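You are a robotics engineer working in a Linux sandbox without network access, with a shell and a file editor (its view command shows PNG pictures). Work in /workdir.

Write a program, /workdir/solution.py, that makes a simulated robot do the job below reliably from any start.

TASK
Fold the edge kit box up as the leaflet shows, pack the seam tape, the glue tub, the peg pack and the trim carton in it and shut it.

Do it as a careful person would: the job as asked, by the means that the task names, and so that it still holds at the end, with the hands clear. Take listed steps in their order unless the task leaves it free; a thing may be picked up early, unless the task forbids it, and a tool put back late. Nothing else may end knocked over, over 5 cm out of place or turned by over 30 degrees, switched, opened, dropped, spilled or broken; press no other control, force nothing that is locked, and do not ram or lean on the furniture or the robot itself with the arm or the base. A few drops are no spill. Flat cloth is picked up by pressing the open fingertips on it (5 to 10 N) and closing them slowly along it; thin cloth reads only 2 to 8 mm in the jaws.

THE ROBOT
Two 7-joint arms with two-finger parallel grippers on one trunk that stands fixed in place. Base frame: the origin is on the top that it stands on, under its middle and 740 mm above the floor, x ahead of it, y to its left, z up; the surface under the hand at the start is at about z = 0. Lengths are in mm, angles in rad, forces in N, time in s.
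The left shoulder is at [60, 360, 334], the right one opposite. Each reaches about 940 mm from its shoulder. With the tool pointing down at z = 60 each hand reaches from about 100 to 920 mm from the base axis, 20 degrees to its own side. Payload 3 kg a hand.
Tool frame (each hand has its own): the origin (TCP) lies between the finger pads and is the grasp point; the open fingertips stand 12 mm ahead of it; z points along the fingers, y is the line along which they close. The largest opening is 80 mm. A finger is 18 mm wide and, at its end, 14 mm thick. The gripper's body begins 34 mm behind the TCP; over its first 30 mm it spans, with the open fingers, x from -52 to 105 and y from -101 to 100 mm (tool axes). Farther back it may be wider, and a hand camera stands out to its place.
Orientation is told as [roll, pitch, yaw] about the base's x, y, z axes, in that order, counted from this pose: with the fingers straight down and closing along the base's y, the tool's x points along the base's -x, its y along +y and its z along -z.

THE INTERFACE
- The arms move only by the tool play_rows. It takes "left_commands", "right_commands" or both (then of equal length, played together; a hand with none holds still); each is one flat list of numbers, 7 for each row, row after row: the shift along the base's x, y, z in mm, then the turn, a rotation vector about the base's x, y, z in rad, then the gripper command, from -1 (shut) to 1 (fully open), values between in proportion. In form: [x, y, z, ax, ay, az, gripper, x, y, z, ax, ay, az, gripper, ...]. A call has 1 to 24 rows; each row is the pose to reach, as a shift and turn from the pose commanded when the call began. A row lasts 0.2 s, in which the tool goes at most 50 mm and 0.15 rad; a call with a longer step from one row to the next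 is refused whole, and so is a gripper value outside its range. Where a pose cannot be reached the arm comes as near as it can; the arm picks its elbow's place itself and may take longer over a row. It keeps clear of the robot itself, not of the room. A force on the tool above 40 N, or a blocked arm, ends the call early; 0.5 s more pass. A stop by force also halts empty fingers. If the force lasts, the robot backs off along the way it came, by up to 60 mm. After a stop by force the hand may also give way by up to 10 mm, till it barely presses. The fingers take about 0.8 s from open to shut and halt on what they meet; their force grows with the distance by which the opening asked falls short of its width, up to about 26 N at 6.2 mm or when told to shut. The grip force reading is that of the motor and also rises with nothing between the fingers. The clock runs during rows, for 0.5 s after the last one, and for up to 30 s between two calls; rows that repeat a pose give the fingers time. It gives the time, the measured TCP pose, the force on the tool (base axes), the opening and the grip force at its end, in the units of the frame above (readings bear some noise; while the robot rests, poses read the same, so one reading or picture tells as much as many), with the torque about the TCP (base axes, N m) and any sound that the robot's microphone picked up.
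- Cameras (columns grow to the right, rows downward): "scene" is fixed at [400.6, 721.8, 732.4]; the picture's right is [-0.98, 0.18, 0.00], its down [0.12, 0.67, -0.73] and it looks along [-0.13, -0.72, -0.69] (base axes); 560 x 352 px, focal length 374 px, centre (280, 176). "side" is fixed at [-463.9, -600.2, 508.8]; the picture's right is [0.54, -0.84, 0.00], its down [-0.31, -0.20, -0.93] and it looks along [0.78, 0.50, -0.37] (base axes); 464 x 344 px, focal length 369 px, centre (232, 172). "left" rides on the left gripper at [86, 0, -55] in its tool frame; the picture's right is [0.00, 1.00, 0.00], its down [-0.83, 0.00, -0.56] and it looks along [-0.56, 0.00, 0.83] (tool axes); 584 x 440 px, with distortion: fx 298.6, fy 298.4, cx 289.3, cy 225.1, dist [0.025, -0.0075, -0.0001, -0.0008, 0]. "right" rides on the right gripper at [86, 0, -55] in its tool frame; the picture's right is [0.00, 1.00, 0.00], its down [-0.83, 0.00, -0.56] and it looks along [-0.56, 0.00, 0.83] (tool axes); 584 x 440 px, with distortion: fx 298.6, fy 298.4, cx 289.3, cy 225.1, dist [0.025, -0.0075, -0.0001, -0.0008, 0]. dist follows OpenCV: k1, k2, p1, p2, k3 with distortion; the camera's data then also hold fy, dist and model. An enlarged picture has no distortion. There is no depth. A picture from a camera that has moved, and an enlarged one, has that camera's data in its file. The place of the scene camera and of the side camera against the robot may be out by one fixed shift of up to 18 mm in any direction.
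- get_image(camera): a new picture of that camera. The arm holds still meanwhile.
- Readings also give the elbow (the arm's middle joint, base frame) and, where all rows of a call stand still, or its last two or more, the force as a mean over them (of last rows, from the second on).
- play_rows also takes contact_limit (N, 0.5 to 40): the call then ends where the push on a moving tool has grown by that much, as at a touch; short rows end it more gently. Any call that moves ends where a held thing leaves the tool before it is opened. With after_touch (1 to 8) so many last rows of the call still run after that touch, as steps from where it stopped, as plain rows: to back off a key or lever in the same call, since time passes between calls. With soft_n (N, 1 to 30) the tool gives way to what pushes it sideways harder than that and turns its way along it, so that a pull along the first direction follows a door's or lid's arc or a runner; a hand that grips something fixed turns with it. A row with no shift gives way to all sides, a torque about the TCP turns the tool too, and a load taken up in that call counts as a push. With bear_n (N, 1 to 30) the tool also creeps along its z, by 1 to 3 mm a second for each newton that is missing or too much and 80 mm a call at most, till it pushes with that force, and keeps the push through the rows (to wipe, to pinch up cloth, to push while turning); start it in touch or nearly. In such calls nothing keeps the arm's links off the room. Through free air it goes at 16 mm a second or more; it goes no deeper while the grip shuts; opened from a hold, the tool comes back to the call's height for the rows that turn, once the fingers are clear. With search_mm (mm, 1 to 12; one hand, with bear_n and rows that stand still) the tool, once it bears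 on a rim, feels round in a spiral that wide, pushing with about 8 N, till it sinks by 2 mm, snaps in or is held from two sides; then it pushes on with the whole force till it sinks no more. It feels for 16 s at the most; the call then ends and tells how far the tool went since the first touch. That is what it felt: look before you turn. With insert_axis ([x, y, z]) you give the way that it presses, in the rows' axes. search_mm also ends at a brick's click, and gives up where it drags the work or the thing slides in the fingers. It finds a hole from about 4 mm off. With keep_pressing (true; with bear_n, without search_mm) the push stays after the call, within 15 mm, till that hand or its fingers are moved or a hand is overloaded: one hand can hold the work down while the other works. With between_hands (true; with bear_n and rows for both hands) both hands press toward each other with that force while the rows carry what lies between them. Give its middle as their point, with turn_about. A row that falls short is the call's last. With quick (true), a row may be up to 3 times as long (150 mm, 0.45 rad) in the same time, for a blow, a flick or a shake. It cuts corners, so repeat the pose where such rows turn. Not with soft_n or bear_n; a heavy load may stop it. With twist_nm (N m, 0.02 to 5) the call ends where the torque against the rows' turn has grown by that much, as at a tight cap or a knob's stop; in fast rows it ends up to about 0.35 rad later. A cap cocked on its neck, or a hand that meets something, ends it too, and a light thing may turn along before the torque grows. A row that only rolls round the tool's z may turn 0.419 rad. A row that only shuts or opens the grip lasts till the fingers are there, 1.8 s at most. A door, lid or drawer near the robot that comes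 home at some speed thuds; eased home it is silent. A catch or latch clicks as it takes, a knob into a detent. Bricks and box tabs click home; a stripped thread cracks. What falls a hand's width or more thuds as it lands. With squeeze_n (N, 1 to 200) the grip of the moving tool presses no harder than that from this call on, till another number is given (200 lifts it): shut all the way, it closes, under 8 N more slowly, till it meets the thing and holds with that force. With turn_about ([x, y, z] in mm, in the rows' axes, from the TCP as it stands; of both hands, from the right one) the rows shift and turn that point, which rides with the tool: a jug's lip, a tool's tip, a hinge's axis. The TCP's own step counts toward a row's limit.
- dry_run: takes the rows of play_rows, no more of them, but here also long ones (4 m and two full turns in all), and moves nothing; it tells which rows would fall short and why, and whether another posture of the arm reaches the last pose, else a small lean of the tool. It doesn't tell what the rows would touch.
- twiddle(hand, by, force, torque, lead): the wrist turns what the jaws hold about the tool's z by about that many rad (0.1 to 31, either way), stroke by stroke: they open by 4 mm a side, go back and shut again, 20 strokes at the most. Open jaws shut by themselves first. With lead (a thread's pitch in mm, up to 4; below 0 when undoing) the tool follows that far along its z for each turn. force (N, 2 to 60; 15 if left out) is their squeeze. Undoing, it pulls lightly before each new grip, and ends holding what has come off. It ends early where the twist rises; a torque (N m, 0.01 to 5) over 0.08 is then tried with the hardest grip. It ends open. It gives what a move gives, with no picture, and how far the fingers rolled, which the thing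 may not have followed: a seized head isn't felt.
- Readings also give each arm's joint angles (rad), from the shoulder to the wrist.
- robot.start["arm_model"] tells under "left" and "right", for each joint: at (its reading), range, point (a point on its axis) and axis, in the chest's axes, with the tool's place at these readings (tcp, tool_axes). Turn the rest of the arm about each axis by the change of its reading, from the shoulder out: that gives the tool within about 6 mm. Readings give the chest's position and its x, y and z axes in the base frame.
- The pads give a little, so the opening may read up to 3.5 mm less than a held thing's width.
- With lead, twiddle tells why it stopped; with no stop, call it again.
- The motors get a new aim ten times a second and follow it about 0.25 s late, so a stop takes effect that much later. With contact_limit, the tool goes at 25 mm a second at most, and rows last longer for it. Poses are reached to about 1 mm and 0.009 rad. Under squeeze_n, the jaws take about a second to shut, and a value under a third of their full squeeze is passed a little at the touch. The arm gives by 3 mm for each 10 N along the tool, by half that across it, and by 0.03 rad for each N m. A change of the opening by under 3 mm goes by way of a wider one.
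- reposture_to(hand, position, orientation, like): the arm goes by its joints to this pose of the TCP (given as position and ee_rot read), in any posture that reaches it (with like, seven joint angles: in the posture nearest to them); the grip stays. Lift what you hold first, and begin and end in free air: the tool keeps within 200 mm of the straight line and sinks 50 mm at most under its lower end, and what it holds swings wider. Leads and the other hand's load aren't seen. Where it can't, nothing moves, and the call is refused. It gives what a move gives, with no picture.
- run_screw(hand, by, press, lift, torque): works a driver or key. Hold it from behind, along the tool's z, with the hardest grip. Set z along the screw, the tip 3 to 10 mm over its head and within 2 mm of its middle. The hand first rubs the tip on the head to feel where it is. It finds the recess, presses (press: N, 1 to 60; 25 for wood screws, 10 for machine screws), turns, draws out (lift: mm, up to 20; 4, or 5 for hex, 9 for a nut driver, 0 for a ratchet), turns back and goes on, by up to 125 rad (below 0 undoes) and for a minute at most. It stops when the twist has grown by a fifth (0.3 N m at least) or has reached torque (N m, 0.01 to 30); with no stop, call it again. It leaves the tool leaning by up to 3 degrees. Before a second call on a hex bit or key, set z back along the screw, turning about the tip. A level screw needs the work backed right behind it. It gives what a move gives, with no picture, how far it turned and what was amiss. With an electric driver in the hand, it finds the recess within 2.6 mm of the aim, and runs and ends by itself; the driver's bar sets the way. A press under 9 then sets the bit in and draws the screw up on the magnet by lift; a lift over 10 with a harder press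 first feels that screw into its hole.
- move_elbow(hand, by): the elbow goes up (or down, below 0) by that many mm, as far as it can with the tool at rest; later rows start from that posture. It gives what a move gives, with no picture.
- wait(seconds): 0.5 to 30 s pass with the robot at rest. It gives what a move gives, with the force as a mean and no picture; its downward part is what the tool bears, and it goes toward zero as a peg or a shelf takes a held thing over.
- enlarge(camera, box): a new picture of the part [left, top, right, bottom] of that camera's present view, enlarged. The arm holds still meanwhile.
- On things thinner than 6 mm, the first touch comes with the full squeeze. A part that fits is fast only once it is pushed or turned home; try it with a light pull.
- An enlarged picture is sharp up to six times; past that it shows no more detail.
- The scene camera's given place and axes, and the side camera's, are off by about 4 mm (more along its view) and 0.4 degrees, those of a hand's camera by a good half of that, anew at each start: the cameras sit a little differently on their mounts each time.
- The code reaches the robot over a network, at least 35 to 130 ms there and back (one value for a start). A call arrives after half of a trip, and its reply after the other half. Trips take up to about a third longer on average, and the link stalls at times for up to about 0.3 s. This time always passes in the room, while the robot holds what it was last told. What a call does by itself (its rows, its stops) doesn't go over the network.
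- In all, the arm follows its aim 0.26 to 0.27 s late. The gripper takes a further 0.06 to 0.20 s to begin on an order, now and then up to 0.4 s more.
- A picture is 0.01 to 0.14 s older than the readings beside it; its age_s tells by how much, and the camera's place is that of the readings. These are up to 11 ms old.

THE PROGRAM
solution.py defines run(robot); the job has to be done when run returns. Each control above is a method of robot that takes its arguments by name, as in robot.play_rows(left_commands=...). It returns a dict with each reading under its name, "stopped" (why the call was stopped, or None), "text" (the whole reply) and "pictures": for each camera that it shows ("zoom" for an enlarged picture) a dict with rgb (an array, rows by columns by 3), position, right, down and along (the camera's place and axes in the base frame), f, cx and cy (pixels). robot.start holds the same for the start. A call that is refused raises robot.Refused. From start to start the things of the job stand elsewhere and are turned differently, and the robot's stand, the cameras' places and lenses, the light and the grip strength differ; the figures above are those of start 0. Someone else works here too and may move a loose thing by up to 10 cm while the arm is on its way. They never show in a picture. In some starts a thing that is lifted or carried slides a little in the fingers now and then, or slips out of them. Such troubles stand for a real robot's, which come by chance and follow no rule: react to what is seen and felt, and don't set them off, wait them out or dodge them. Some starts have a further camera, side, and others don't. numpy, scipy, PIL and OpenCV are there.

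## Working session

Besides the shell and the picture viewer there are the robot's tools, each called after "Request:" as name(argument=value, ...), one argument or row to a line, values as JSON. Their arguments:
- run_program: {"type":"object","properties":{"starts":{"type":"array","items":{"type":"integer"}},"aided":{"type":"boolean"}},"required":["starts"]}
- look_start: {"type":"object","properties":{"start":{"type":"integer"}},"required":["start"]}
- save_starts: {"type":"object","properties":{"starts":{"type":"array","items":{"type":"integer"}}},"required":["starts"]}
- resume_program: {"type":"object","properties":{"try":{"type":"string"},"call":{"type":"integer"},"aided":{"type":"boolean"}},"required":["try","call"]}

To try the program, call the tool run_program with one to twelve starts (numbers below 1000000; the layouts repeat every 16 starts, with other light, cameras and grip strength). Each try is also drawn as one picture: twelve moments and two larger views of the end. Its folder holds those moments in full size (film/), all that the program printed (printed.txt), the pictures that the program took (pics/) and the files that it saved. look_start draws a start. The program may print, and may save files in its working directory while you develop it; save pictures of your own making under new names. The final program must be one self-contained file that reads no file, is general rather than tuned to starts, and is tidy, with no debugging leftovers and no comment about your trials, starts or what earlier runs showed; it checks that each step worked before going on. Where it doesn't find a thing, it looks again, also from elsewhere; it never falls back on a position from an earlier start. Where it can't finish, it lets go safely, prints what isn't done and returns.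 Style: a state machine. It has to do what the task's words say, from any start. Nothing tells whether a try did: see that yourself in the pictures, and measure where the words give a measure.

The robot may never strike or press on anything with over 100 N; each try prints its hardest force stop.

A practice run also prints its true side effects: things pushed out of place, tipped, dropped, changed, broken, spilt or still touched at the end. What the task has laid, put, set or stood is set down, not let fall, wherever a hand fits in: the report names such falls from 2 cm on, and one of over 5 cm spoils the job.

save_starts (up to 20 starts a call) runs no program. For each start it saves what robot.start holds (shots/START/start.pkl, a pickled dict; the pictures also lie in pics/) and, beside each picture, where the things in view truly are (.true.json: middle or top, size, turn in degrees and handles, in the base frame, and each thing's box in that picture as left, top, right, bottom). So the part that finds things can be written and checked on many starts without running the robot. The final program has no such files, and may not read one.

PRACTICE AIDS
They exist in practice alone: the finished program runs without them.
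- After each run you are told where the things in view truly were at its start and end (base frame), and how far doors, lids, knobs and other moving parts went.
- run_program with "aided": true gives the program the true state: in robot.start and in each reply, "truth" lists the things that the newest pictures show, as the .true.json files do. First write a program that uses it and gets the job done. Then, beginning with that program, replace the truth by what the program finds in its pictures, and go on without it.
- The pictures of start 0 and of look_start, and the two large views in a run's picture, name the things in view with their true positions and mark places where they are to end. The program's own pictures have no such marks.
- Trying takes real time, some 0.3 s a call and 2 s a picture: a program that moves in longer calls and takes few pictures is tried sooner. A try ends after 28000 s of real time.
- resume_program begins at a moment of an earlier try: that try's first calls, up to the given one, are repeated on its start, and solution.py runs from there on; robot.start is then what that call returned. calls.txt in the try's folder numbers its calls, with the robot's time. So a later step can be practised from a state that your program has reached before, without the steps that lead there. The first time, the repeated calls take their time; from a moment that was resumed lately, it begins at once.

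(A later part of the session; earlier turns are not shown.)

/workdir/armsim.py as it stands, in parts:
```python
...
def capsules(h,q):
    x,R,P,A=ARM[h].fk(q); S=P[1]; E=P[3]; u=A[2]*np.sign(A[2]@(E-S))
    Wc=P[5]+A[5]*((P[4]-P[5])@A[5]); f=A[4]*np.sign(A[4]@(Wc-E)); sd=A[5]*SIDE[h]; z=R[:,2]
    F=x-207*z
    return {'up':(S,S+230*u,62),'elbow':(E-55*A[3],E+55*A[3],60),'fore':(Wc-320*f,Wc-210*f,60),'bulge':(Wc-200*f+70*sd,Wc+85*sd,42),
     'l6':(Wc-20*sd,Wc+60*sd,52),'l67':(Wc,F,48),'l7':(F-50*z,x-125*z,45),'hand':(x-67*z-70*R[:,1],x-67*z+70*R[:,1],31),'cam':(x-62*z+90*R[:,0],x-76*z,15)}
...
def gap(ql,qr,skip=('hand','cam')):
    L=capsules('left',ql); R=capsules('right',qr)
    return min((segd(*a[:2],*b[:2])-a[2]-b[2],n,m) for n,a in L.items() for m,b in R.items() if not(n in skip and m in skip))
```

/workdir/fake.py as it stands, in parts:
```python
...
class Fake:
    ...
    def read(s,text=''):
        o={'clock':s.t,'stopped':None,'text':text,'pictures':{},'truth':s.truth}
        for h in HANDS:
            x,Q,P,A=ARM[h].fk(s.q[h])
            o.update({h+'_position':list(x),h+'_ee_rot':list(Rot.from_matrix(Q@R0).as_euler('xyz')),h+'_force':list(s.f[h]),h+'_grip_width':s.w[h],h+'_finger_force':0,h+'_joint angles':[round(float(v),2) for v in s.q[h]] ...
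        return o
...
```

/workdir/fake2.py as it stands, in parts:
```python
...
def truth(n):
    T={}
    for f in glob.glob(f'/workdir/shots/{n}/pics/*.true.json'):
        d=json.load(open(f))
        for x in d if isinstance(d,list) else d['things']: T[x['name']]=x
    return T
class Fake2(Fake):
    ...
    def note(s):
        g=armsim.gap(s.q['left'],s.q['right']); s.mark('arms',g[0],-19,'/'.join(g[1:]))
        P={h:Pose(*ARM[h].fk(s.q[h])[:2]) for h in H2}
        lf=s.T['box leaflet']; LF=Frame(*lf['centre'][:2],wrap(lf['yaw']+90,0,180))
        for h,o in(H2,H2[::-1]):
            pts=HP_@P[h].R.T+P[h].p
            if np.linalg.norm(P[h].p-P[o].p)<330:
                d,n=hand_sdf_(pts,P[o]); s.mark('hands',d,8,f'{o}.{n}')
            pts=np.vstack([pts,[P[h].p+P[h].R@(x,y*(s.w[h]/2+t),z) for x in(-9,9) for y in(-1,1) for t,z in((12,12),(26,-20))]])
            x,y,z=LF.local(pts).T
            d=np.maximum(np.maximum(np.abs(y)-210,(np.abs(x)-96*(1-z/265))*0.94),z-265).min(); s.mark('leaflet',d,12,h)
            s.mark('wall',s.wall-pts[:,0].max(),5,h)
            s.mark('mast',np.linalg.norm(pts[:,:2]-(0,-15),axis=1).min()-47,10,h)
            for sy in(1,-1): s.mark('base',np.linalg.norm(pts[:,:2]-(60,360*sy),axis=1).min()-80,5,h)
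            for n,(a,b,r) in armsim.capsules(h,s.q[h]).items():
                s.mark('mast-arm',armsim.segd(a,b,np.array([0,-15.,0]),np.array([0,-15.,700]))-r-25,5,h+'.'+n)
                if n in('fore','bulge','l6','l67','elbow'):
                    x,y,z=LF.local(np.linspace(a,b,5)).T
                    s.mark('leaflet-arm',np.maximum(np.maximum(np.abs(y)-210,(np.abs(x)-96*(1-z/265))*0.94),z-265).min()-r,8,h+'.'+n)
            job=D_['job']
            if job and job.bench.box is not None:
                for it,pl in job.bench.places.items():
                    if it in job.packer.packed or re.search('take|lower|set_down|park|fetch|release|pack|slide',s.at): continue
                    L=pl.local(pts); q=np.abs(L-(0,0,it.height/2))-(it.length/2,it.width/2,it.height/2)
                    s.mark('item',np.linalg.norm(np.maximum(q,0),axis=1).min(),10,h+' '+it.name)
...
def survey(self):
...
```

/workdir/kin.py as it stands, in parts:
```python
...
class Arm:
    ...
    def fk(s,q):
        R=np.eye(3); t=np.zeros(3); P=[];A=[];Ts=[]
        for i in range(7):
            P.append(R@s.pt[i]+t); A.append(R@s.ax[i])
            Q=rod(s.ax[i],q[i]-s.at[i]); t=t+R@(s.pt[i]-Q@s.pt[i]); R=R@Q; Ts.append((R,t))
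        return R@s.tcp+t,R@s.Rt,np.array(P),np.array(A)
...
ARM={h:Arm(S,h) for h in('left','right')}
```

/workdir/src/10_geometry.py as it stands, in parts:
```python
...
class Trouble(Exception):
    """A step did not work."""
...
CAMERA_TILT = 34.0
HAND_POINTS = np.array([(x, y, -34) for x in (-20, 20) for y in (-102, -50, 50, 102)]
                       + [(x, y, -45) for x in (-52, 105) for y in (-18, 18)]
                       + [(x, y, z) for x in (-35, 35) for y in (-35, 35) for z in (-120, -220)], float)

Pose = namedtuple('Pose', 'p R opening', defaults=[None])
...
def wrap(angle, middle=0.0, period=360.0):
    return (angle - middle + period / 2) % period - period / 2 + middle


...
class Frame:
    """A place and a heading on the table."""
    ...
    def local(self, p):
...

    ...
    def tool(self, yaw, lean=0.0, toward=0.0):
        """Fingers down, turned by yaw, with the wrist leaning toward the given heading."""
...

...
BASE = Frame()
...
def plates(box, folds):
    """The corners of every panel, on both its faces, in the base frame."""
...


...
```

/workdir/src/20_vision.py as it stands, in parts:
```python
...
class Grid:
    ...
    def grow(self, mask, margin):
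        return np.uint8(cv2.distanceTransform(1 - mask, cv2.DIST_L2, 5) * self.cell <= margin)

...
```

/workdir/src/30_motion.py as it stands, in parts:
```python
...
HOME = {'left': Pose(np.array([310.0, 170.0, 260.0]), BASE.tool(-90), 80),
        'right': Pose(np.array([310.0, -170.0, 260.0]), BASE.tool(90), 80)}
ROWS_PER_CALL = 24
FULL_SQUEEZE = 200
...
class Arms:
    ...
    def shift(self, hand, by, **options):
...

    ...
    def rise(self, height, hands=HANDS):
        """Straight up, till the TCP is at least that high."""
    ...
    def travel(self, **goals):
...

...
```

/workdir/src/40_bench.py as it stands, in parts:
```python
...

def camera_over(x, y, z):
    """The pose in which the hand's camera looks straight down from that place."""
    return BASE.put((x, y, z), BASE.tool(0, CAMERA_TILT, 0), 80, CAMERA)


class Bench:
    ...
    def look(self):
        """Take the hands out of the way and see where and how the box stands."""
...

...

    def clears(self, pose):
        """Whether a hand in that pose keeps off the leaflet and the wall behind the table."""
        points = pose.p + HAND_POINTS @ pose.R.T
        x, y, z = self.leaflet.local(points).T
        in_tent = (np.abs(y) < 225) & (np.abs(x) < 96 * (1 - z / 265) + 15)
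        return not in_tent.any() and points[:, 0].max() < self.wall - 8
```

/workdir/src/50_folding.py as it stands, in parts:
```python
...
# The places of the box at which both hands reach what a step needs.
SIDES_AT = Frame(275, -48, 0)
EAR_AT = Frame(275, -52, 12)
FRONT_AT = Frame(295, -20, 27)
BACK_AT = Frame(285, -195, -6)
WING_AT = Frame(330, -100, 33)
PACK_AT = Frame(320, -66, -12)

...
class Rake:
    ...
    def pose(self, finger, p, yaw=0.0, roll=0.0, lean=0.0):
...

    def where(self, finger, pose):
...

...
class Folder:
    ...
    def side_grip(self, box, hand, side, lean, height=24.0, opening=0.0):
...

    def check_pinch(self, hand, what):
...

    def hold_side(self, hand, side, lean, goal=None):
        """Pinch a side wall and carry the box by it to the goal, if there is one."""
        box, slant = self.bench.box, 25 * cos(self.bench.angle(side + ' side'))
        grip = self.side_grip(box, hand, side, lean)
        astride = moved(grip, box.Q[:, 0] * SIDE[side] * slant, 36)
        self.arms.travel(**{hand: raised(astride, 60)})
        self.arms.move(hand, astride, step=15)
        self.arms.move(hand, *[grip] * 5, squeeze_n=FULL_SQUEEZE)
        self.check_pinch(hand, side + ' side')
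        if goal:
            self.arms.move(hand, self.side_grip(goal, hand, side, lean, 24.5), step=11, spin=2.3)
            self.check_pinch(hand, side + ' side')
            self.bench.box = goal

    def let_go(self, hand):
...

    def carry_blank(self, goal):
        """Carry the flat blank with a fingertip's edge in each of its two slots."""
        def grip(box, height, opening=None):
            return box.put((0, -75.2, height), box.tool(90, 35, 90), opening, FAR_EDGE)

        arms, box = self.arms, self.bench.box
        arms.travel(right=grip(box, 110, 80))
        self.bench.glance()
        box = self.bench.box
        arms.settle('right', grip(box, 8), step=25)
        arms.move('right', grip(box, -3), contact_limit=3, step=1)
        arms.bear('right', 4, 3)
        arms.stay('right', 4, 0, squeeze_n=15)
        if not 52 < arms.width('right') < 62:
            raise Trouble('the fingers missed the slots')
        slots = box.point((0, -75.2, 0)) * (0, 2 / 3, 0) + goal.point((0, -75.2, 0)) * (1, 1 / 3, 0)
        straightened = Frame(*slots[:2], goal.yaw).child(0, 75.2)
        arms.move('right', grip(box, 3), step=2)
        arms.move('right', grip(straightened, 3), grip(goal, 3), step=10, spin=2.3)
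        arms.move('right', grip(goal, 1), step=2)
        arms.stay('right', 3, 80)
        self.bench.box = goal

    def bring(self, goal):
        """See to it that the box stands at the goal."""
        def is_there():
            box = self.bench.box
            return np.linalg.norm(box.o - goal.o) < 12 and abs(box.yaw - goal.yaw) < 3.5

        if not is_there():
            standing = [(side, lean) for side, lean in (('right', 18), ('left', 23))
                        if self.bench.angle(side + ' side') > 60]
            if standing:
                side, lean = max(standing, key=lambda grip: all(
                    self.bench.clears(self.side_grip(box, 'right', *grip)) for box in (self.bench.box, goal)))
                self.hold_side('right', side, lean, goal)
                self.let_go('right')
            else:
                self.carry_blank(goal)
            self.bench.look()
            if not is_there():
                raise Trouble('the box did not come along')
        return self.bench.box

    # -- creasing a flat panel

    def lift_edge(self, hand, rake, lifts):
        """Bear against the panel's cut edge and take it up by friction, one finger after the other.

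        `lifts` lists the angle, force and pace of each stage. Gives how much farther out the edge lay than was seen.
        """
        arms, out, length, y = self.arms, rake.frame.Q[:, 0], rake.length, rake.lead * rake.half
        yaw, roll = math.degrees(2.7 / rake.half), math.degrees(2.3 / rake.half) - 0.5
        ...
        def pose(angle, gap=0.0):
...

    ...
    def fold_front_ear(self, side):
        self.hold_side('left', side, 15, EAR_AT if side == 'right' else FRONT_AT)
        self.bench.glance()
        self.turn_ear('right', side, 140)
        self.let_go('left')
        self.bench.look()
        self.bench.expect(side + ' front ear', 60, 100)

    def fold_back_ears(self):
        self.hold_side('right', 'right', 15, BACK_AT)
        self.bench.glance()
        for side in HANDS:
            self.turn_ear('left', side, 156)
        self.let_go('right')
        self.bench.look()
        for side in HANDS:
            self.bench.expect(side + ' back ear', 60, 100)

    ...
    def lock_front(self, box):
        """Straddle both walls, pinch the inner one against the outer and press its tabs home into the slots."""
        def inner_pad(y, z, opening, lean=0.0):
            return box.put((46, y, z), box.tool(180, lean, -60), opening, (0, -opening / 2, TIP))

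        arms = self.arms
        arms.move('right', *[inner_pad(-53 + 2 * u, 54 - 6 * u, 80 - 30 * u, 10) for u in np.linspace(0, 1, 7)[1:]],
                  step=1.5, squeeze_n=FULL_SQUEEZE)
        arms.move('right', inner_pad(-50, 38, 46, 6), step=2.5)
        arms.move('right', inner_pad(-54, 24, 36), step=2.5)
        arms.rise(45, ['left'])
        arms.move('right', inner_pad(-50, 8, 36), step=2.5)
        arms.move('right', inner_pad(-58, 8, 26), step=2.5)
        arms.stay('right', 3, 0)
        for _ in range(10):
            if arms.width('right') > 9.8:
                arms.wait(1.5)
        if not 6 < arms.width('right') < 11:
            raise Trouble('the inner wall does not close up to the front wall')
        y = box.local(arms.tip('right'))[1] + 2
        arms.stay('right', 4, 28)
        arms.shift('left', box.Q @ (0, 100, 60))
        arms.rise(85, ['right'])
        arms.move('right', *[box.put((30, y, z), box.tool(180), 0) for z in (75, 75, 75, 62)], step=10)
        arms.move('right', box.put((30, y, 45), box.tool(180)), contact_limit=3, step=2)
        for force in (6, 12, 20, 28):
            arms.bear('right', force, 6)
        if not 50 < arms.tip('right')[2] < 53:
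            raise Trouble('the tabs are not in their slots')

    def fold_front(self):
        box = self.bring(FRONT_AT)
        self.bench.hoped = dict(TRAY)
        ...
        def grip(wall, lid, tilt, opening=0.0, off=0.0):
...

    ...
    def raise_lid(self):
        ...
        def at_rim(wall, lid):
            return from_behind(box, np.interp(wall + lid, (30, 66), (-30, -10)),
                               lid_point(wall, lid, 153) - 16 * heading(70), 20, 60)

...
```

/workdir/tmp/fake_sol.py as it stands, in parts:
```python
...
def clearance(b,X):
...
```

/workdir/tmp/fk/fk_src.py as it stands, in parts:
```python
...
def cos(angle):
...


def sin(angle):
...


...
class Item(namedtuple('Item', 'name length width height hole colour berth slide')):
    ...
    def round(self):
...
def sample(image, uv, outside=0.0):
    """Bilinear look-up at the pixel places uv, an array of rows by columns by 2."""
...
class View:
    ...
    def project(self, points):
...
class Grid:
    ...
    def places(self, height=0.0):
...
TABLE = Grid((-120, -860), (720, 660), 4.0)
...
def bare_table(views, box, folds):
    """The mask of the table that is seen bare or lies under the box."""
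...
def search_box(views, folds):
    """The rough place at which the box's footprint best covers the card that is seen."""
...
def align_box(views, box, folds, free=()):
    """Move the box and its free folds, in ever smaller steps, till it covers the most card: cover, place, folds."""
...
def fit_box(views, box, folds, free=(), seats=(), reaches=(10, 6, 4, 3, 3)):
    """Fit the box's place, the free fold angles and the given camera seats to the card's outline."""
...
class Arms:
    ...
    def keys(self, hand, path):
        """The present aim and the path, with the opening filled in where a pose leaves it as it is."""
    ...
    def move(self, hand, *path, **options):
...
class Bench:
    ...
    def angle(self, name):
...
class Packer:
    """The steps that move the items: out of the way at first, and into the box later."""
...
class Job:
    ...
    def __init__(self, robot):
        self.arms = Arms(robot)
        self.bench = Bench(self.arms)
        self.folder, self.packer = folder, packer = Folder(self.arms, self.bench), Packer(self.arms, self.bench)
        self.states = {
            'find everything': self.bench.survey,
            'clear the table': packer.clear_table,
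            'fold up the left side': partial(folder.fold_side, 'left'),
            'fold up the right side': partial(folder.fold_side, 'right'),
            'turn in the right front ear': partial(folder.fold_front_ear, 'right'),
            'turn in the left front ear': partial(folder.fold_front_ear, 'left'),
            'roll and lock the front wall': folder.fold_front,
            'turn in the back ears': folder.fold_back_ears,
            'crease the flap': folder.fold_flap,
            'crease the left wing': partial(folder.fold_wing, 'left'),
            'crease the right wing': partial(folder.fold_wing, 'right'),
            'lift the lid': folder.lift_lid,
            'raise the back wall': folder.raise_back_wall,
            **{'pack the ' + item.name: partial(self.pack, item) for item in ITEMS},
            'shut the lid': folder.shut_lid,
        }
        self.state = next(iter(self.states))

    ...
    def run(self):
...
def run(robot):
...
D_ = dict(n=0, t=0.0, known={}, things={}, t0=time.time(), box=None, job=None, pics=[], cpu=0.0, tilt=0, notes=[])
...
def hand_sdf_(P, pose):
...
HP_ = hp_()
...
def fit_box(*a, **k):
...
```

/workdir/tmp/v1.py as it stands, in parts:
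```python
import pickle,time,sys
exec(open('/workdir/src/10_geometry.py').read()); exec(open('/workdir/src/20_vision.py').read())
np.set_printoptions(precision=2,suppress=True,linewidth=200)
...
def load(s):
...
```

```bash
cd /workdir; cat > tmp/v9.py <<'E'
exec(open('/workdir/tmp/v1.py').read().split("if __name__")[0])
from PIL import Image
ims=[]
for s in (0,2,7,10,14,1):
    V,seats,tr=load(s)
    fit=fit_box(V,*align_box(V,search_box(V,{}),{})[1:],seats=list(seats.values()))
    bare=bare_table(V,fit.box,{})
    o=pickle.load(open(f'/workdir/runs/060_start{s}/survey.pkl','rb'))
    rgb=np.array([sample(x[2]['rgb'].astype(np.float32),v.project(TABLE.places())) for x,v in zip(o,V)])
    ok=rgb.sum(-1)>0; m=np.where(ok[...,None],rgb,np.nan); m=np.nan_to_num(np.nanmedian(m,0))
    m=m*np.where(bare[...,None]>0,1,(1.5,0.7,0.7))
    ims.append(np.clip(m,0,255).astype(np.uint8)[::-1,::-1])
    print(s,[(t['name'],t['centre'],t['size'],t['yaw']) for t in {t['name']:t for t in tr}.values() if 'size' in t and 'centre' in t and not any(w in t['name'] for w in('edge kit','leaflet','seam tape','glue tub','peg pack','trim carton'))])
Image.fromarray(np.vstack([np.hstack(ims[i:i+2]) for i in(0,2,4)])).resize((1524,1266)).save('/workdir/tmp/v.png')
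E
python3 tmp/v9.py 2>&1 | grep -v Warn
```

```text
  ok=rgb.sum(-1)>0; m=np.where(ok[...,None],rgb,np.nan); m=np.nan_to_num(np.nanmedian(m,0))
0 [('fabric bolt', [464.0, -480.0, 20.0], [130.0, 480.0, 40.0], -89.0)]
2 [('fabric bolt', [464.0, -480.0, 20.0], [130.0, 480.0, 40.0], -89.0)]
7 [('fabric bolt', [464.0, -380.0, 20.0], [130.0, 480.0, 40.0], -89.0)]
10 [('fabric bolt', [414.0, -430.0, 20.0], [130.0, 480.0, 40.0], -89.0)]
14 [('fabric bolt', [464.0, -380.0, 20.0], [130.0, 480.0, 40.0], -89.0)]
1 [('fabric bolt', [464.0, 340.0, 20.0], [130.0, 480.0, 40.0], -91.0)]
```

View /workdir/tmp/v.png

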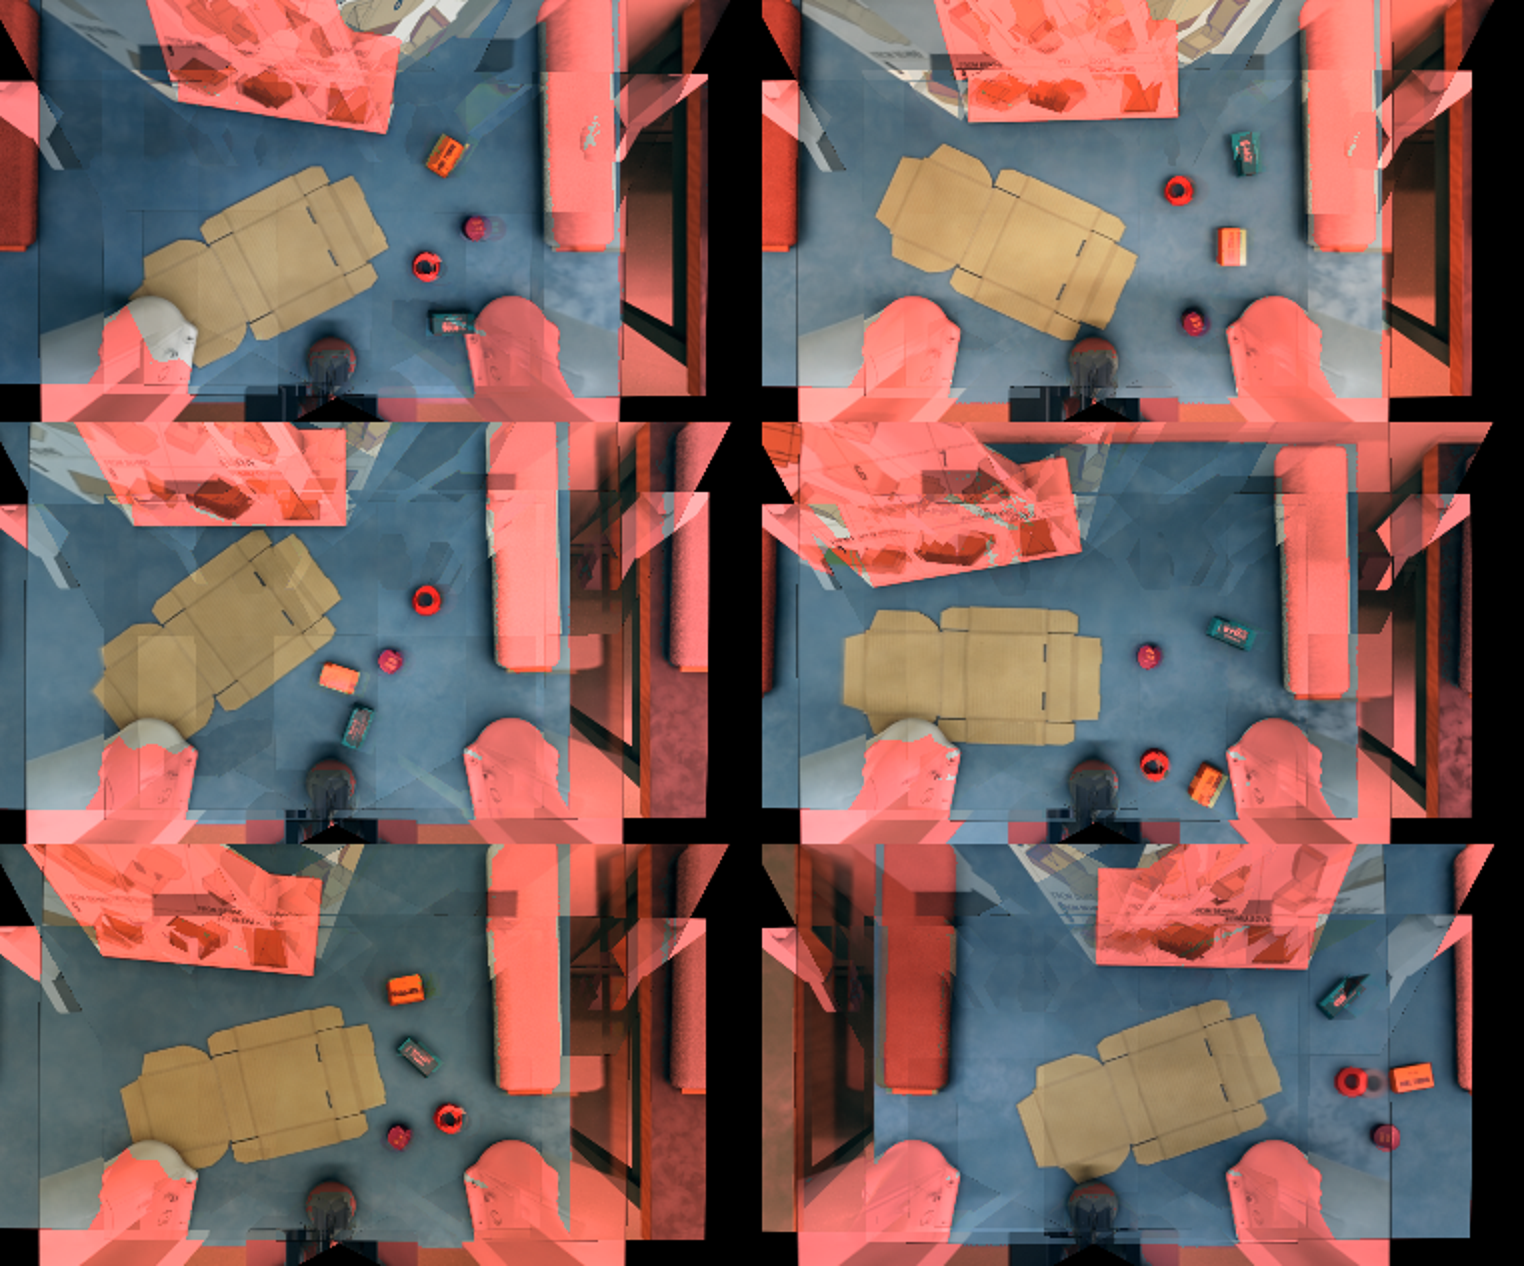

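```bash
cd /workdir; python3 - <<'E'
from PIL import Image
import glob
ims=[Image.open(f'shots/{n}/pics/000_{c}.png').convert('RGB') for n,c in((10,'scene'),(8,'scene'),(1,'side'),(0,'side'))]
W=Image.new('RGB',(1680,1100))
for k,i in enumerate(ims): W.paste(i.resize((int(i.width*1.5),int(i.height*1.5)),Image.LANCZOS),((k%2)*840,(k//2)*540))
W.save('tmp/v.png')
E
grep -rhoi "[^.]*robot itself[^.]*\|out of reach[^\"]\{0,200\}" runs/*/log.txt runs/*/printed.txt | sed 's/[0-9.-]\+/N/g' | sort | uniq -c | sort -rn | head -12 | cut -c1-300
```

```text
     14 out of reach, approached as far as the arm can: row N (row N: the arm would meet the other arm; short by N mm and N rad)']
      7 out of reach, approached as far as the arm can: row N (row N: joint N, N at its end (N is at the shoulder); short by N mm and N rad)']
      6 out of reach, approached as far as the arm can: row N (row N: the arm would meet the robot's body; short by N mm and N rad)
      2 out of reach, approached as far as the arm can: row N (row N: joint N at its end (N is at the shoulder); short by N mm and N rad)']
      1 out of reach, approached as far as the arm can: row N (row N: the arm would meet the other arm; short by N mm and N rad)', 'the left wrist leant on something, up to N N']
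      1 out of reach, approached as far as the arm can: row N (row N: the arm would meet the other arm; short by N mm and N rad)', 'the left wrist leant on something, up to N N', 'stopped in row N (right hand): the 
```

View /workdir/tmp/v.png

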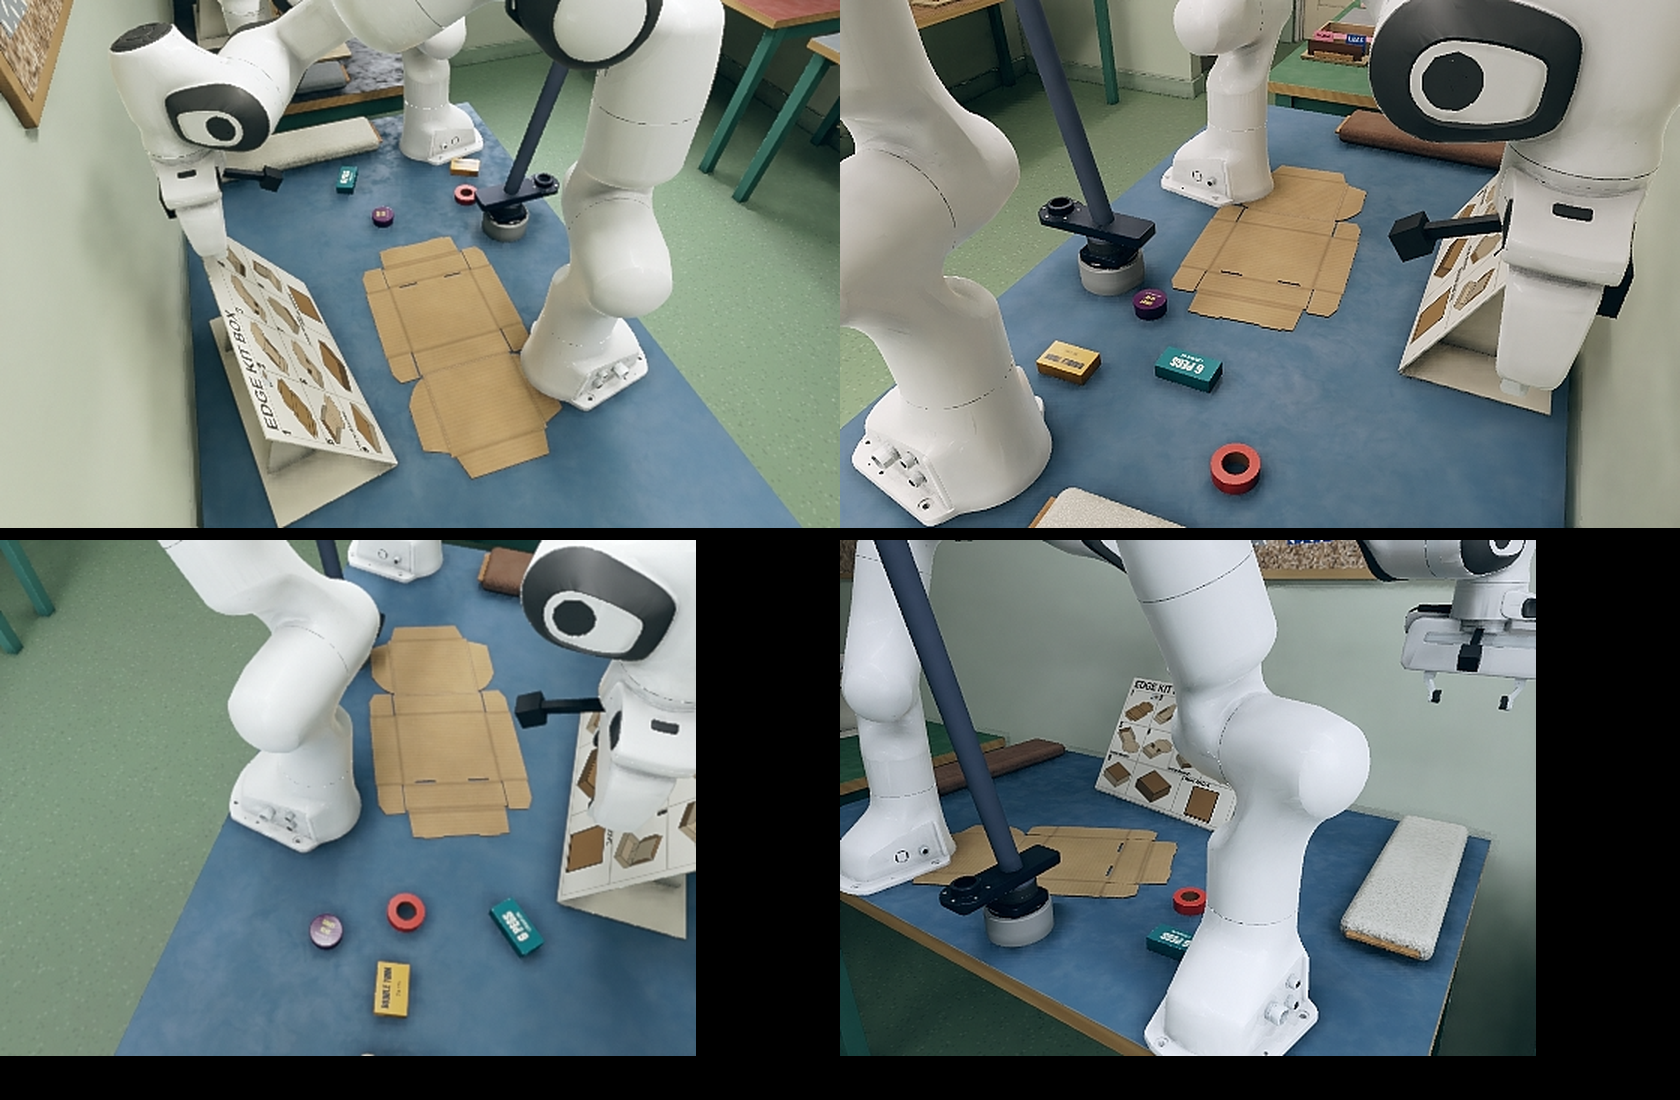

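```bash
cd /workdir; cat > tmp/m1.py <<'E'
from PIL import Image,ImageDraw
import json,numpy as np
W=Image.new('RGB',(1600,1000))
def circ(x,y,z,r): return [(x+r*np.cos(a),y+r*np.sin(a),z) for a in np.linspace(0,6.29,25)]
def rect(x0,x1,y0,y1,z): return [(x0,y0,z),(x1,y0,z),(x1,y1,z),(x0,y1,z),(x0,y0,z)]
L=[circ(0,-15,0,47),circ(0,-15,45,47),rect(-105,55,-42,12,105),[(0,-15,0),(0,-15,700)],circ(0,-15,300,16),circ(60,-360,0,80),circ(60,-360,100,70),rect(-95,60,-455,-265,0)]
for k,(n,c) in enumerate(((10,'scene'),(8,'scene'),(0,'side'),(8,'side'),(2,'scene'),(3,'scene'))):
    try: i=Image.open(f'shots/{n}/pics/000_{c}.png').convert('RGB')
    except Exception: continue
    d=json.load(open(f'shots/{n}/pics/000_{c}.json')); A=np.array([d['right'],d['down'],d['along']])
    def pr(P):
        q=(np.array(P)-d['position'])@A.T; return q[:,:2]/q[:,2:]*d['f']+(d['cx'],d['cy'])
    u=pr([(20,-130,90)])[0]; s=2.4; o=u-(111,104)
    i=i.crop((o[0],o[1],o[0]+222,o[1]+208)).resize((533,500),Image.LANCZOS); D=ImageDraw.Draw(i)
    for l in L: D.line([tuple(p) for p in (pr(l)-np.round(o))*s],fill=(255,255,0))
    W.paste(i,(k%3*533,k//3*500))
W.save('tmp/v.png')
E
python3 tmp/m1.py
```

```text
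(no output)
```

View /workdir/tmp/v.png

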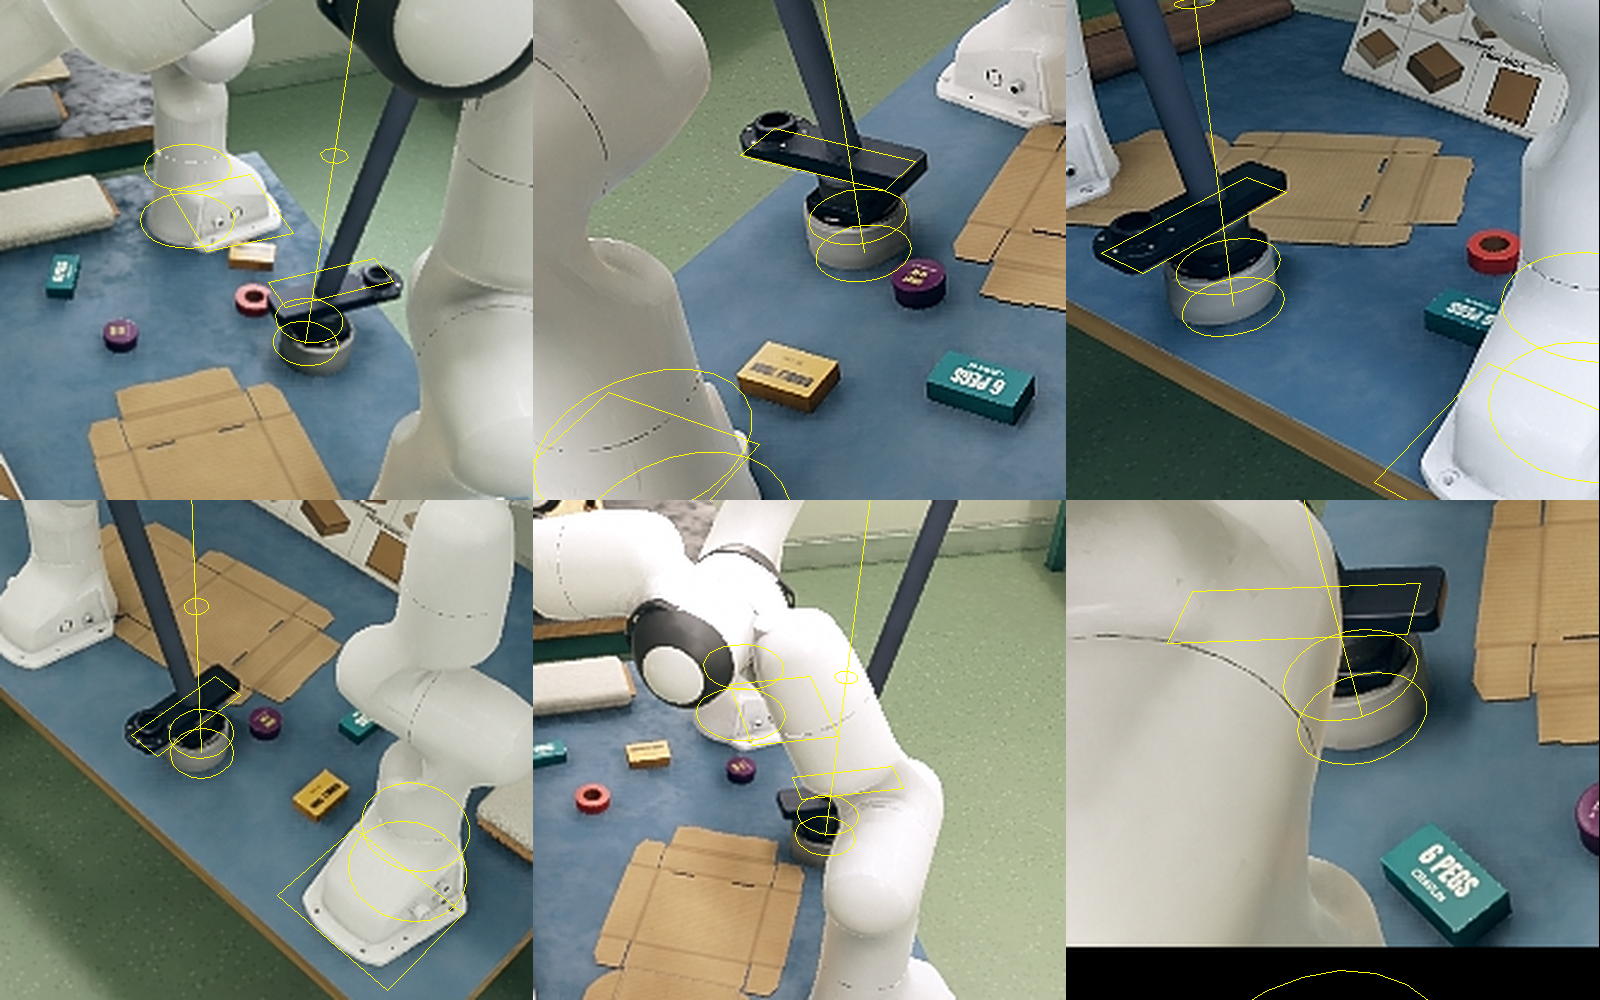

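```bash
cd /workdir; python3 - <<'E'
import glob,json
for n in range(16):
    T={}
    for f in glob.glob(f'shots/{n}/pics/*.true.json'):
        d=json.load(open(f))
        for x in d if isinstance(d,list) else d['things']: T[x['name']]=x
    print(n,[(k,v['centre'][:2],v['yaw']) for k,v in T.items() if k in('box leaflet','fabric bolt')],[k for k in T if 'edge kit' not in k and k not in('box leaflet','fabric bolt','seam tape','glue tub','peg pack','trim carton')])
E
python3 - <<'E'
import pickle
for n in (0,3,6,10):
    S=pickle.load(open(f'/workdir/shots/{n}/start.pkl','rb')); print(n,S['chest position'],S['left_position'],S['right_position'],S['arm_model']['right'].keys() if isinstance(S['arm_model']['right'],dict) else '')
E
```

```text
0 [('box leaflet', [580.0, 83.0], -99.0), ('fabric bolt', [464.0, -480.0], -89.0)] []
1 [('box leaflet', [570.0, -217.0], -91.0)] []
2 [('fabric bolt', [464.0, -480.0], -89.0), ('box leaflet', [577.0, 42.0], -88.0)] []
3 [('box leaflet', [596.0, 262.0], -84.0), ('fabric bolt', [464.0, -380.0], -89.0)] []
4 [('box leaflet', [546.0, 258.0], -84.0), ('fabric bolt', [414.0, -380.0], -89.0)] []
5 [('box leaflet', [585.0, 271.0], -90.0), ('fabric bolt', [464.0, -380.0], -89.0)] []
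6 [('box leaflet', [600.0, -224.0], -91.0)] []
7 [('box leaflet', [608.0, 180.0], -90.0), ('fabric bolt', [464.0, -380.0], -89.0)] []
8 [('box leaflet', [567.0, 170.0], -90.0), ('fabric bolt', [414.0, -430.0], -89.0)] []
9 [('box leaflet', [594.0, 137.0], -96.0), ('fabric bolt', [464.0, -430.0], -89.0)] []
10 [('box leaflet', [520.0, 246.0], -80.0), ('fabric bolt', [414.0, -430.0], -89.0)] []
11 [('fabric bolt', [464.0, -480.0], -89.0), ('box leaflet', [579.0, 142.0], -98.0)] []
12 [('box leaflet', [572.0, 102.0], -87.0), ('fabric bolt', [464.0, -430.0], -89.0)] []
13 [('fabric bolt', [464.0, -480.0], -89.0), ('box leaflet', [577.0, 152.0], -91.0)] []
14 [('box leaflet', [572.0, 236.0], -95.0), ('fabric bolt', [464.0, -380.0], -89.0)] []
15 [('box leaflet', [597.0, 165.0], -92.0), ('fabric bolt', [464.0, -480.0], -89.0)] []
0 [-0.0, 0.3, 334.1] [555.8, -8.7, 268.4] [424.1, -520.1, 341.4] dict_keys(['at', 'range', 'point', 'axis', 'slides', 'tcp', 'tool_axes'])
3 [0.0, 0.0, 334.1] [615.7, 157.3, 316.1] [471.7, -256.0, 292.7] dict_keys(['at', 'range', 'point', 'axis', 'slides', 'tcp', 'tool_axes'])
6 [-0.0, -0.0, 333.9] [551.3, -99.1, 261.6] [68.6, -779.8, 295.3] dict_keys(['at', 'range', 'point', 'axis', 'slides', 'tcp', 'tool_axes'])
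10 [0.1, 0.1, 334.2] [562.0, 121.4, 282.3] [437.2, -338.8, 261.8] dict_keys(['at', 'range', 'point', 'axis', 'slides', 'tcp', 'tool_axes'])
```

```bash
cd /workdir; python3 - <<'E'
import re
def sub(p,*pairs):
    s=open(p).read()
    for a,b in pairs:
        assert s.count(a)==1,(p,a,s.count(a)); s=s.replace(a,b)
    open(p,'w').write(s)
open('tmp/sub.py','w').write('''def sub(p,*pairs):
    p='/workdir/'+p; s=open(p).read()
    for a,b in pairs:
        assert s.count(a)==1,(p,a,s.count(a)); s=s.replace(a,b)
    open(p,'w').write(s)
''')
sub('src/10_geometry.py',("""HAND_POINTS = np.array([(x, y, -34) for x in (-20, 20) for y in (-102, -50, 50, 102)]
                       + [(x, y, -45) for x in (-52, 105) for y in (-18, 18)]
                       + [(x, y, z) for x in (-35, 35) for y in (-35, 35) for z in (-120, -220)], float)
""","""HAND_POINTS = np.array([(x, y, z) for x in (-20, 20) for y in range(-102, 103, 34) for z in (-34, -100)]
                       + [(x, y, z) for x in (-52, 75, 105) for y in (-18, 18) for z in (-43, -80)]
                       + [(x, y, z) for x in (-38, 38) for y in (-38, 38) for z in (-120, -170, -220)], float)
"""))
sub('src/20_vision.py',("cv2.DIST_L2, 5) * self.cell <= margin)","cv2.DIST_L2, 5) <= margin / self.cell)"))
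sub('src/30_motion.py',("""ROWS_PER_CALL""" + " = 24","""ASIDE = {'left': Pose(np.array([400.0, 430.0, 330.0]), BASE.tool(-60), 80),
         'right': Pose(np.array([370.0, -560.0, 330.0]), BASE.tool(30), 80)}
ROWS_PER_CALL = 24"""))
sub('src/40_bench.py',("""    def clears(self, pose):
        \"\"\"Whether a hand in that pose keeps off the leaflet and the wall behind the table.\"\"\"
        points = pose.p + HAND_POINTS @ pose.R.T
        x, y, z = self.leaflet.local(points).T
        in_tent = (np.abs(y) < 225) & (np.abs(x) < 96 * (1 - z / 265) + 15)
        return not in_tent.any() and points[:, 0].max() < self.wall - 8
""","""    def clearance(self, pose):
        \"\"\"How far a hand in that pose keeps off the leaflet, the wall behind the table and the robot's feet.\"\"\"
        points = pose.p + HAND_POINTS @ pose.R.T
        x, y, z = self.leaflet.local(points).T
        gaps = [np.maximum(np.abs(y) - 210, np.abs(x) - 96 * (1 - z / 265)) - 8, self.wall - points[:, 0] - 5]
        gaps += [np.maximum(np.linalg.norm(points[:, :2] - centre, axis=1) - radius, points[:, 2] - height)
                 for centre, radius, height in ROBOT_FEET]
        return np.min(gaps)
"""),("""

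def camera_over""","""
ROBOT_FEET = ([((x, 0), radius, height) for x, radius, height in ((0, 55, 80), (30, 42, 122), (-25, 42, 400), (-75, 42, 122))]
              + [((x, y), radius, height) for y in (-360, 360) for x, radius, height in ((60, 78, 100), (60, 66, 400), (-15, 92, 100))])


def camera_over"""))
sub('src/50_folding.py',("""                side, lean = max(standing, key=lambda grip: all(
                    self.bench.clears(self.side_grip(box, 'right', *grip)) for box in (self.bench.box, goal)))
""","""                side, lean = max(standing, key=lambda grip: min(
                    self.bench.clearance(self.side_grip(self.bench.box, 'right', *grip)), 5 if grip[0] == 'left' else 6))
"""),("""        arms.shift('left', box.Q @ (0, 100, 60))
""",""),("""            raise Trouble('the tabs are not in their slots')
""","""            raise Trouble('the tabs are not in their slots')
        arms.rise(120, ['right'])
        arms.travel(right=HOME['right'])
"""),("arms.travel(right=grip(box, 110, 80))","arms.travel(left=ASIDE['left'], right=grip(box, 110, 80))"))
E
cat > tmp/sweep.py <<'E'
import sys,os; sys.path.insert(0,'/workdir')
exec(open('/workdir/fake2.py').read().split("if __name__")[0])
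LFS={n:(lambda lf:Frame(*lf['centre'][:2],wrap(lf['yaw']+90,0,180)))(truth(n)['box leaflet']) for n in range(16)}
for a in sys.argv[1:]: exec(a)
LOW=[]; M={}
def note(s):
    P={h:Pose(*ARM[h].fk(s.q[h])[:2]) for h in H2}; st=D_['job'].state; key=re.sub(r':\d+','',s.at).split('<')[0]
    if st.startswith(('find','clear','pack')): return
    def m(k,v,w): M[st,k]=min(M.get((st,k),(999,)),(round(v),w,s.at))
    g=armsim.gap(s.q['left'],s.q['right']); m('arms',g[0],'/'.join(g[1:])); m('reach',-s.err,'')
    for h,o in(H2,H2[::-1]):
        pts=HP_@P[h].R.T+P[h].p
        if np.linalg.norm(P[h].p-P[o].p)<330: m('hands',*hand_sdf_(pts,P[o]))
        pts=np.vstack([pts,[P[h].p+P[h].R@(x,y*(s.w[h]/2+t),z) for x in(-9,9) for y in(-1,1) for t,z in((12,12),(26,-20))]])
        LOW.extend(pts[pts[:,2]<32][:,:2])
        for n,LF in LFS.items():
            x,y,z=LF.local(pts).T; m('leaflet',np.maximum(np.maximum(np.abs(y)-210,(np.abs(x)-96*(1-z/265))*0.94),z-265).min(),f'{h} {n}')
            for c,(a,b,r) in armsim.capsules(h,s.q[h]).items() if n in(0,1,10,11,8) else ():
                if c in('fore','bulge','l6','l67'):
                    x,y,z=LF.local(np.linspace(a,b,5)).T; m('leaflet-arm',np.maximum(np.maximum(np.abs(y)-210,(np.abs(x)-96*(1-z/265))*0.94),z-265).min()-r,f'{h}.{c} {n}')
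    b=D_['job'].bench; pts=np.vstack(plates(b.box,b.folds)); 
    if st!='fold up the left side' or 'bring' not in s.at:
        LOW.extend(pts[pts[:,2]<32][:,:2])
        for n,LF in LFS.items():
            x,y,z=LF.local(pts).T; m('box-leaflet',np.maximum(np.abs(y)-210,np.abs(x)-96*(1-z/265)).min(),n)
        for c,r,hh in ROBOT_FEET: m('box-feet',np.linalg.norm(pts[:,:2]-c,axis=1).min()-r,c)
Fake2.note=note; Packer.clear_table=lambda s:s.bench.look(); Packer.pack=lambda s,i:None
r=Fake2(int(os.environ.get('N',1))); r.wall=705; r.show=0; run(r)
lim={'arms':-5,'reach':-1,'hands':10,'leaflet':15,'leaflet-arm':10,'box-leaflet':15,'box-feet':15}
for (st,k),v in M.items():
    if v[0]<lim[k]: print(st.ljust(30),k,*v)
print(cv2.approxPolyDP(cv2.convexHull(np.float32(LOW)),4,True)[:,0].round().tolist())
E
python3 tmp/sweep.py
```

```text
The box is folded, packed and shut.
fold up the left side          arms -17 bulge/l6 crease:12<fold_side:4
fold up the right side         leaflet -2 right 0 lift_edge:8<crease:8
turn in the right front ear    arms -18 bulge/bulge turn_ear:15<fold_front_ear:3
turn in the right front ear    leaflet 5 right 0 turn_ear:13<fold_front_ear:3
roll and lock the front wall   leaflet -6 right 0 roll_front:17<fold_front:3
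turn in the back ears          leaflet -13 right 11 hold_side:10<fold_back_ears:1
crease the right wing          leaflet -45 right 0 hold_side:10<bring:12
crease the right wing          box-leaflet 9 0 crease:12<fold_wing:4
lift the lid                   box-leaflet 9 0 hold_side:5<lift_lid:7
raise the back wall            reach -99  look:2<bring:16
raise the back wall            leaflet 0 left 10 raise_back_wall:5
raise the back wall            box-leaflet 8 10 hold_side:5<raise_lid:10
shut the lid                   leaflet 7 right 1 hold_side:6<raise_lid:10
[[362.0, -287.0], [395.0, -260.0], [438.0, -189.0], [451.0, -147.0], [455.0, -83.0], [434.0, 51.0], [398.0, 212.0], [340.0, 276.0], [206.0, 298.0], [90.0, 239.0], [67.0, 156.0], [111.0, -119.0], [190.0, -269.0], [226.0, -277.0]]
```

```bash
cd /workdir; python3 - <<'E'
exec(open('tmp/sub.py').read())
s=open('src/50_folding.py').read()
a=s.index("    def bring(self, goal):"); b=s.index("    # -- creasing a flat panel")
s=s[:a]+'''    def bring(self, goal):
        """See to it that the box stands at the goal."""
        def is_within(distance, angle):
            return np.linalg.norm(bench.box.o - goal.o) < distance and abs(bench.box.yaw - goal.yaw) < angle

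        bench = self.bench
        if is_within(9, 2.5):
            return bench.box
        if bench.angle('left side') < 60:
            self.carry_blank(goal)
        else:
            if bench.angle('back wall') < 10:
                hand, side, leans = 'left', 'left', (15, 15)
            elif bench.clearance(self.side_grip(bench.box, 'right', 'right', 18)) > -5:
                hand, side, leans = 'right', 'right', (18, 18)
            else:
                hand, side, leans = 'right', 'left', (20, 2)
            self.hold_side(hand, side, leans[0])
            self.carry(hand, side, leans[1], goal)
            self.let_go(hand)
        bench.look()
        if not is_within(15, 4):
            raise Trouble('the box did not come along')
        return bench.box

'''+s[b:]
open('src/50_folding.py','w').write(s)
sub('src/50_folding.py',
("""    def hold_side(self, hand, side, lean, goal=None):
        \"\"\"Pinch a side wall and carry the box by it to the goal, if there is one.\"\"\"
""","""    def hold_side(self, hand, side, lean):
"""),
("""        if goal:
            self.arms.move(hand, self.side_grip(goal, hand, side, lean, 24.5), step=11, spin=2.3)
            self.check_pinch(hand, side + ' side')
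            self.bench.box = goal
""","""
    def carry(self, hand, side, lean, goal):
        self.arms.move(hand, self.side_grip(goal, hand, side, lean, 24.5), step=11, spin=2.3)
        self.check_pinch(hand, side + ' side')
        self.bench.box = goal
"""),
("""        self.hold_side('left', side, 15, EAR_AT if side == 'right' else FRONT_AT)
""","""        self.hold_side('left', side, 15)
        self.carry('left', side, 15, EAR_AT if side == 'right' else FRONT_AT)
"""),
("""        self.hold_side('right', 'right', 15, BACK_AT)
""","""        self.hold_side('right', 'right', 15)
        self.carry('right', 'right', 15, BACK_AT)
"""),
("SIDES_AT = Frame(275, -48, 0)","SIDES_AT = Frame(262, -48, 0)"),("EAR_AT = Frame(275, -52, 12)","EAR_AT = Frame(267, -52, 12)"),
("FRONT_AT = Frame(295, -20, 27)","FRONT_AT = Frame(270, -20, 27)"),("WING_AT = Frame(330, -100, 33)","WING_AT = Frame(325, -100, 33)"),
("PACK_AT = Frame(320, -66, -12)","PACK_AT = Frame(320, -66, -10)"),
("(30, 66), (-30, -10)","(30, 66), (-38, -10)"))
E
python3 tmp/sweep.py
```

```text
The box is folded, packed and shut.
fold up the right side         leaflet 9 right 11 lift_edge:8<crease:8
turn in the right front ear    arms -9 bulge/bulge turn_ear:15<fold_front_ear:4
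turn in the right front ear    leaflet 8 right 0 turn_ear:13<fold_front_ear:4
turn in the left front ear     reach -38  look:2<fold_front_ear:6
roll and lock the front wall   arms -7 l6/bulge lock_front:8<fold_front:4
turn in the back ears          leaflet 1 left 0 turn_ear:13<fold_back_ears:5
crease the right wing          hands -3 wrist hold_side:4<bring:17
crease the right wing          box-leaflet 10 0 crease:12<fold_wing:4
lift the lid                   box-leaflet 10 0 hold_side:4<lift_lid:7
raise the back wall            leaflet 4 right 1 hold_side:5<raise_lid:10
raise the back wall            box-leaflet 10 0 carry:1<bring:18
shut the lid                   leaflet 4 right 1 hold_side:5<raise_lid:10
[[362.0, -287.0], [393.0, -260.0], [443.0, -122.0], [434.0, 51.0], [385.0, 212.0], [327.0, 276.0], [181.0, 298.0], [65.0, 239.0], [42.0, 156.0], [98.0, -119.0], [190.0, -269.0], [226.0, -277.0]]
```

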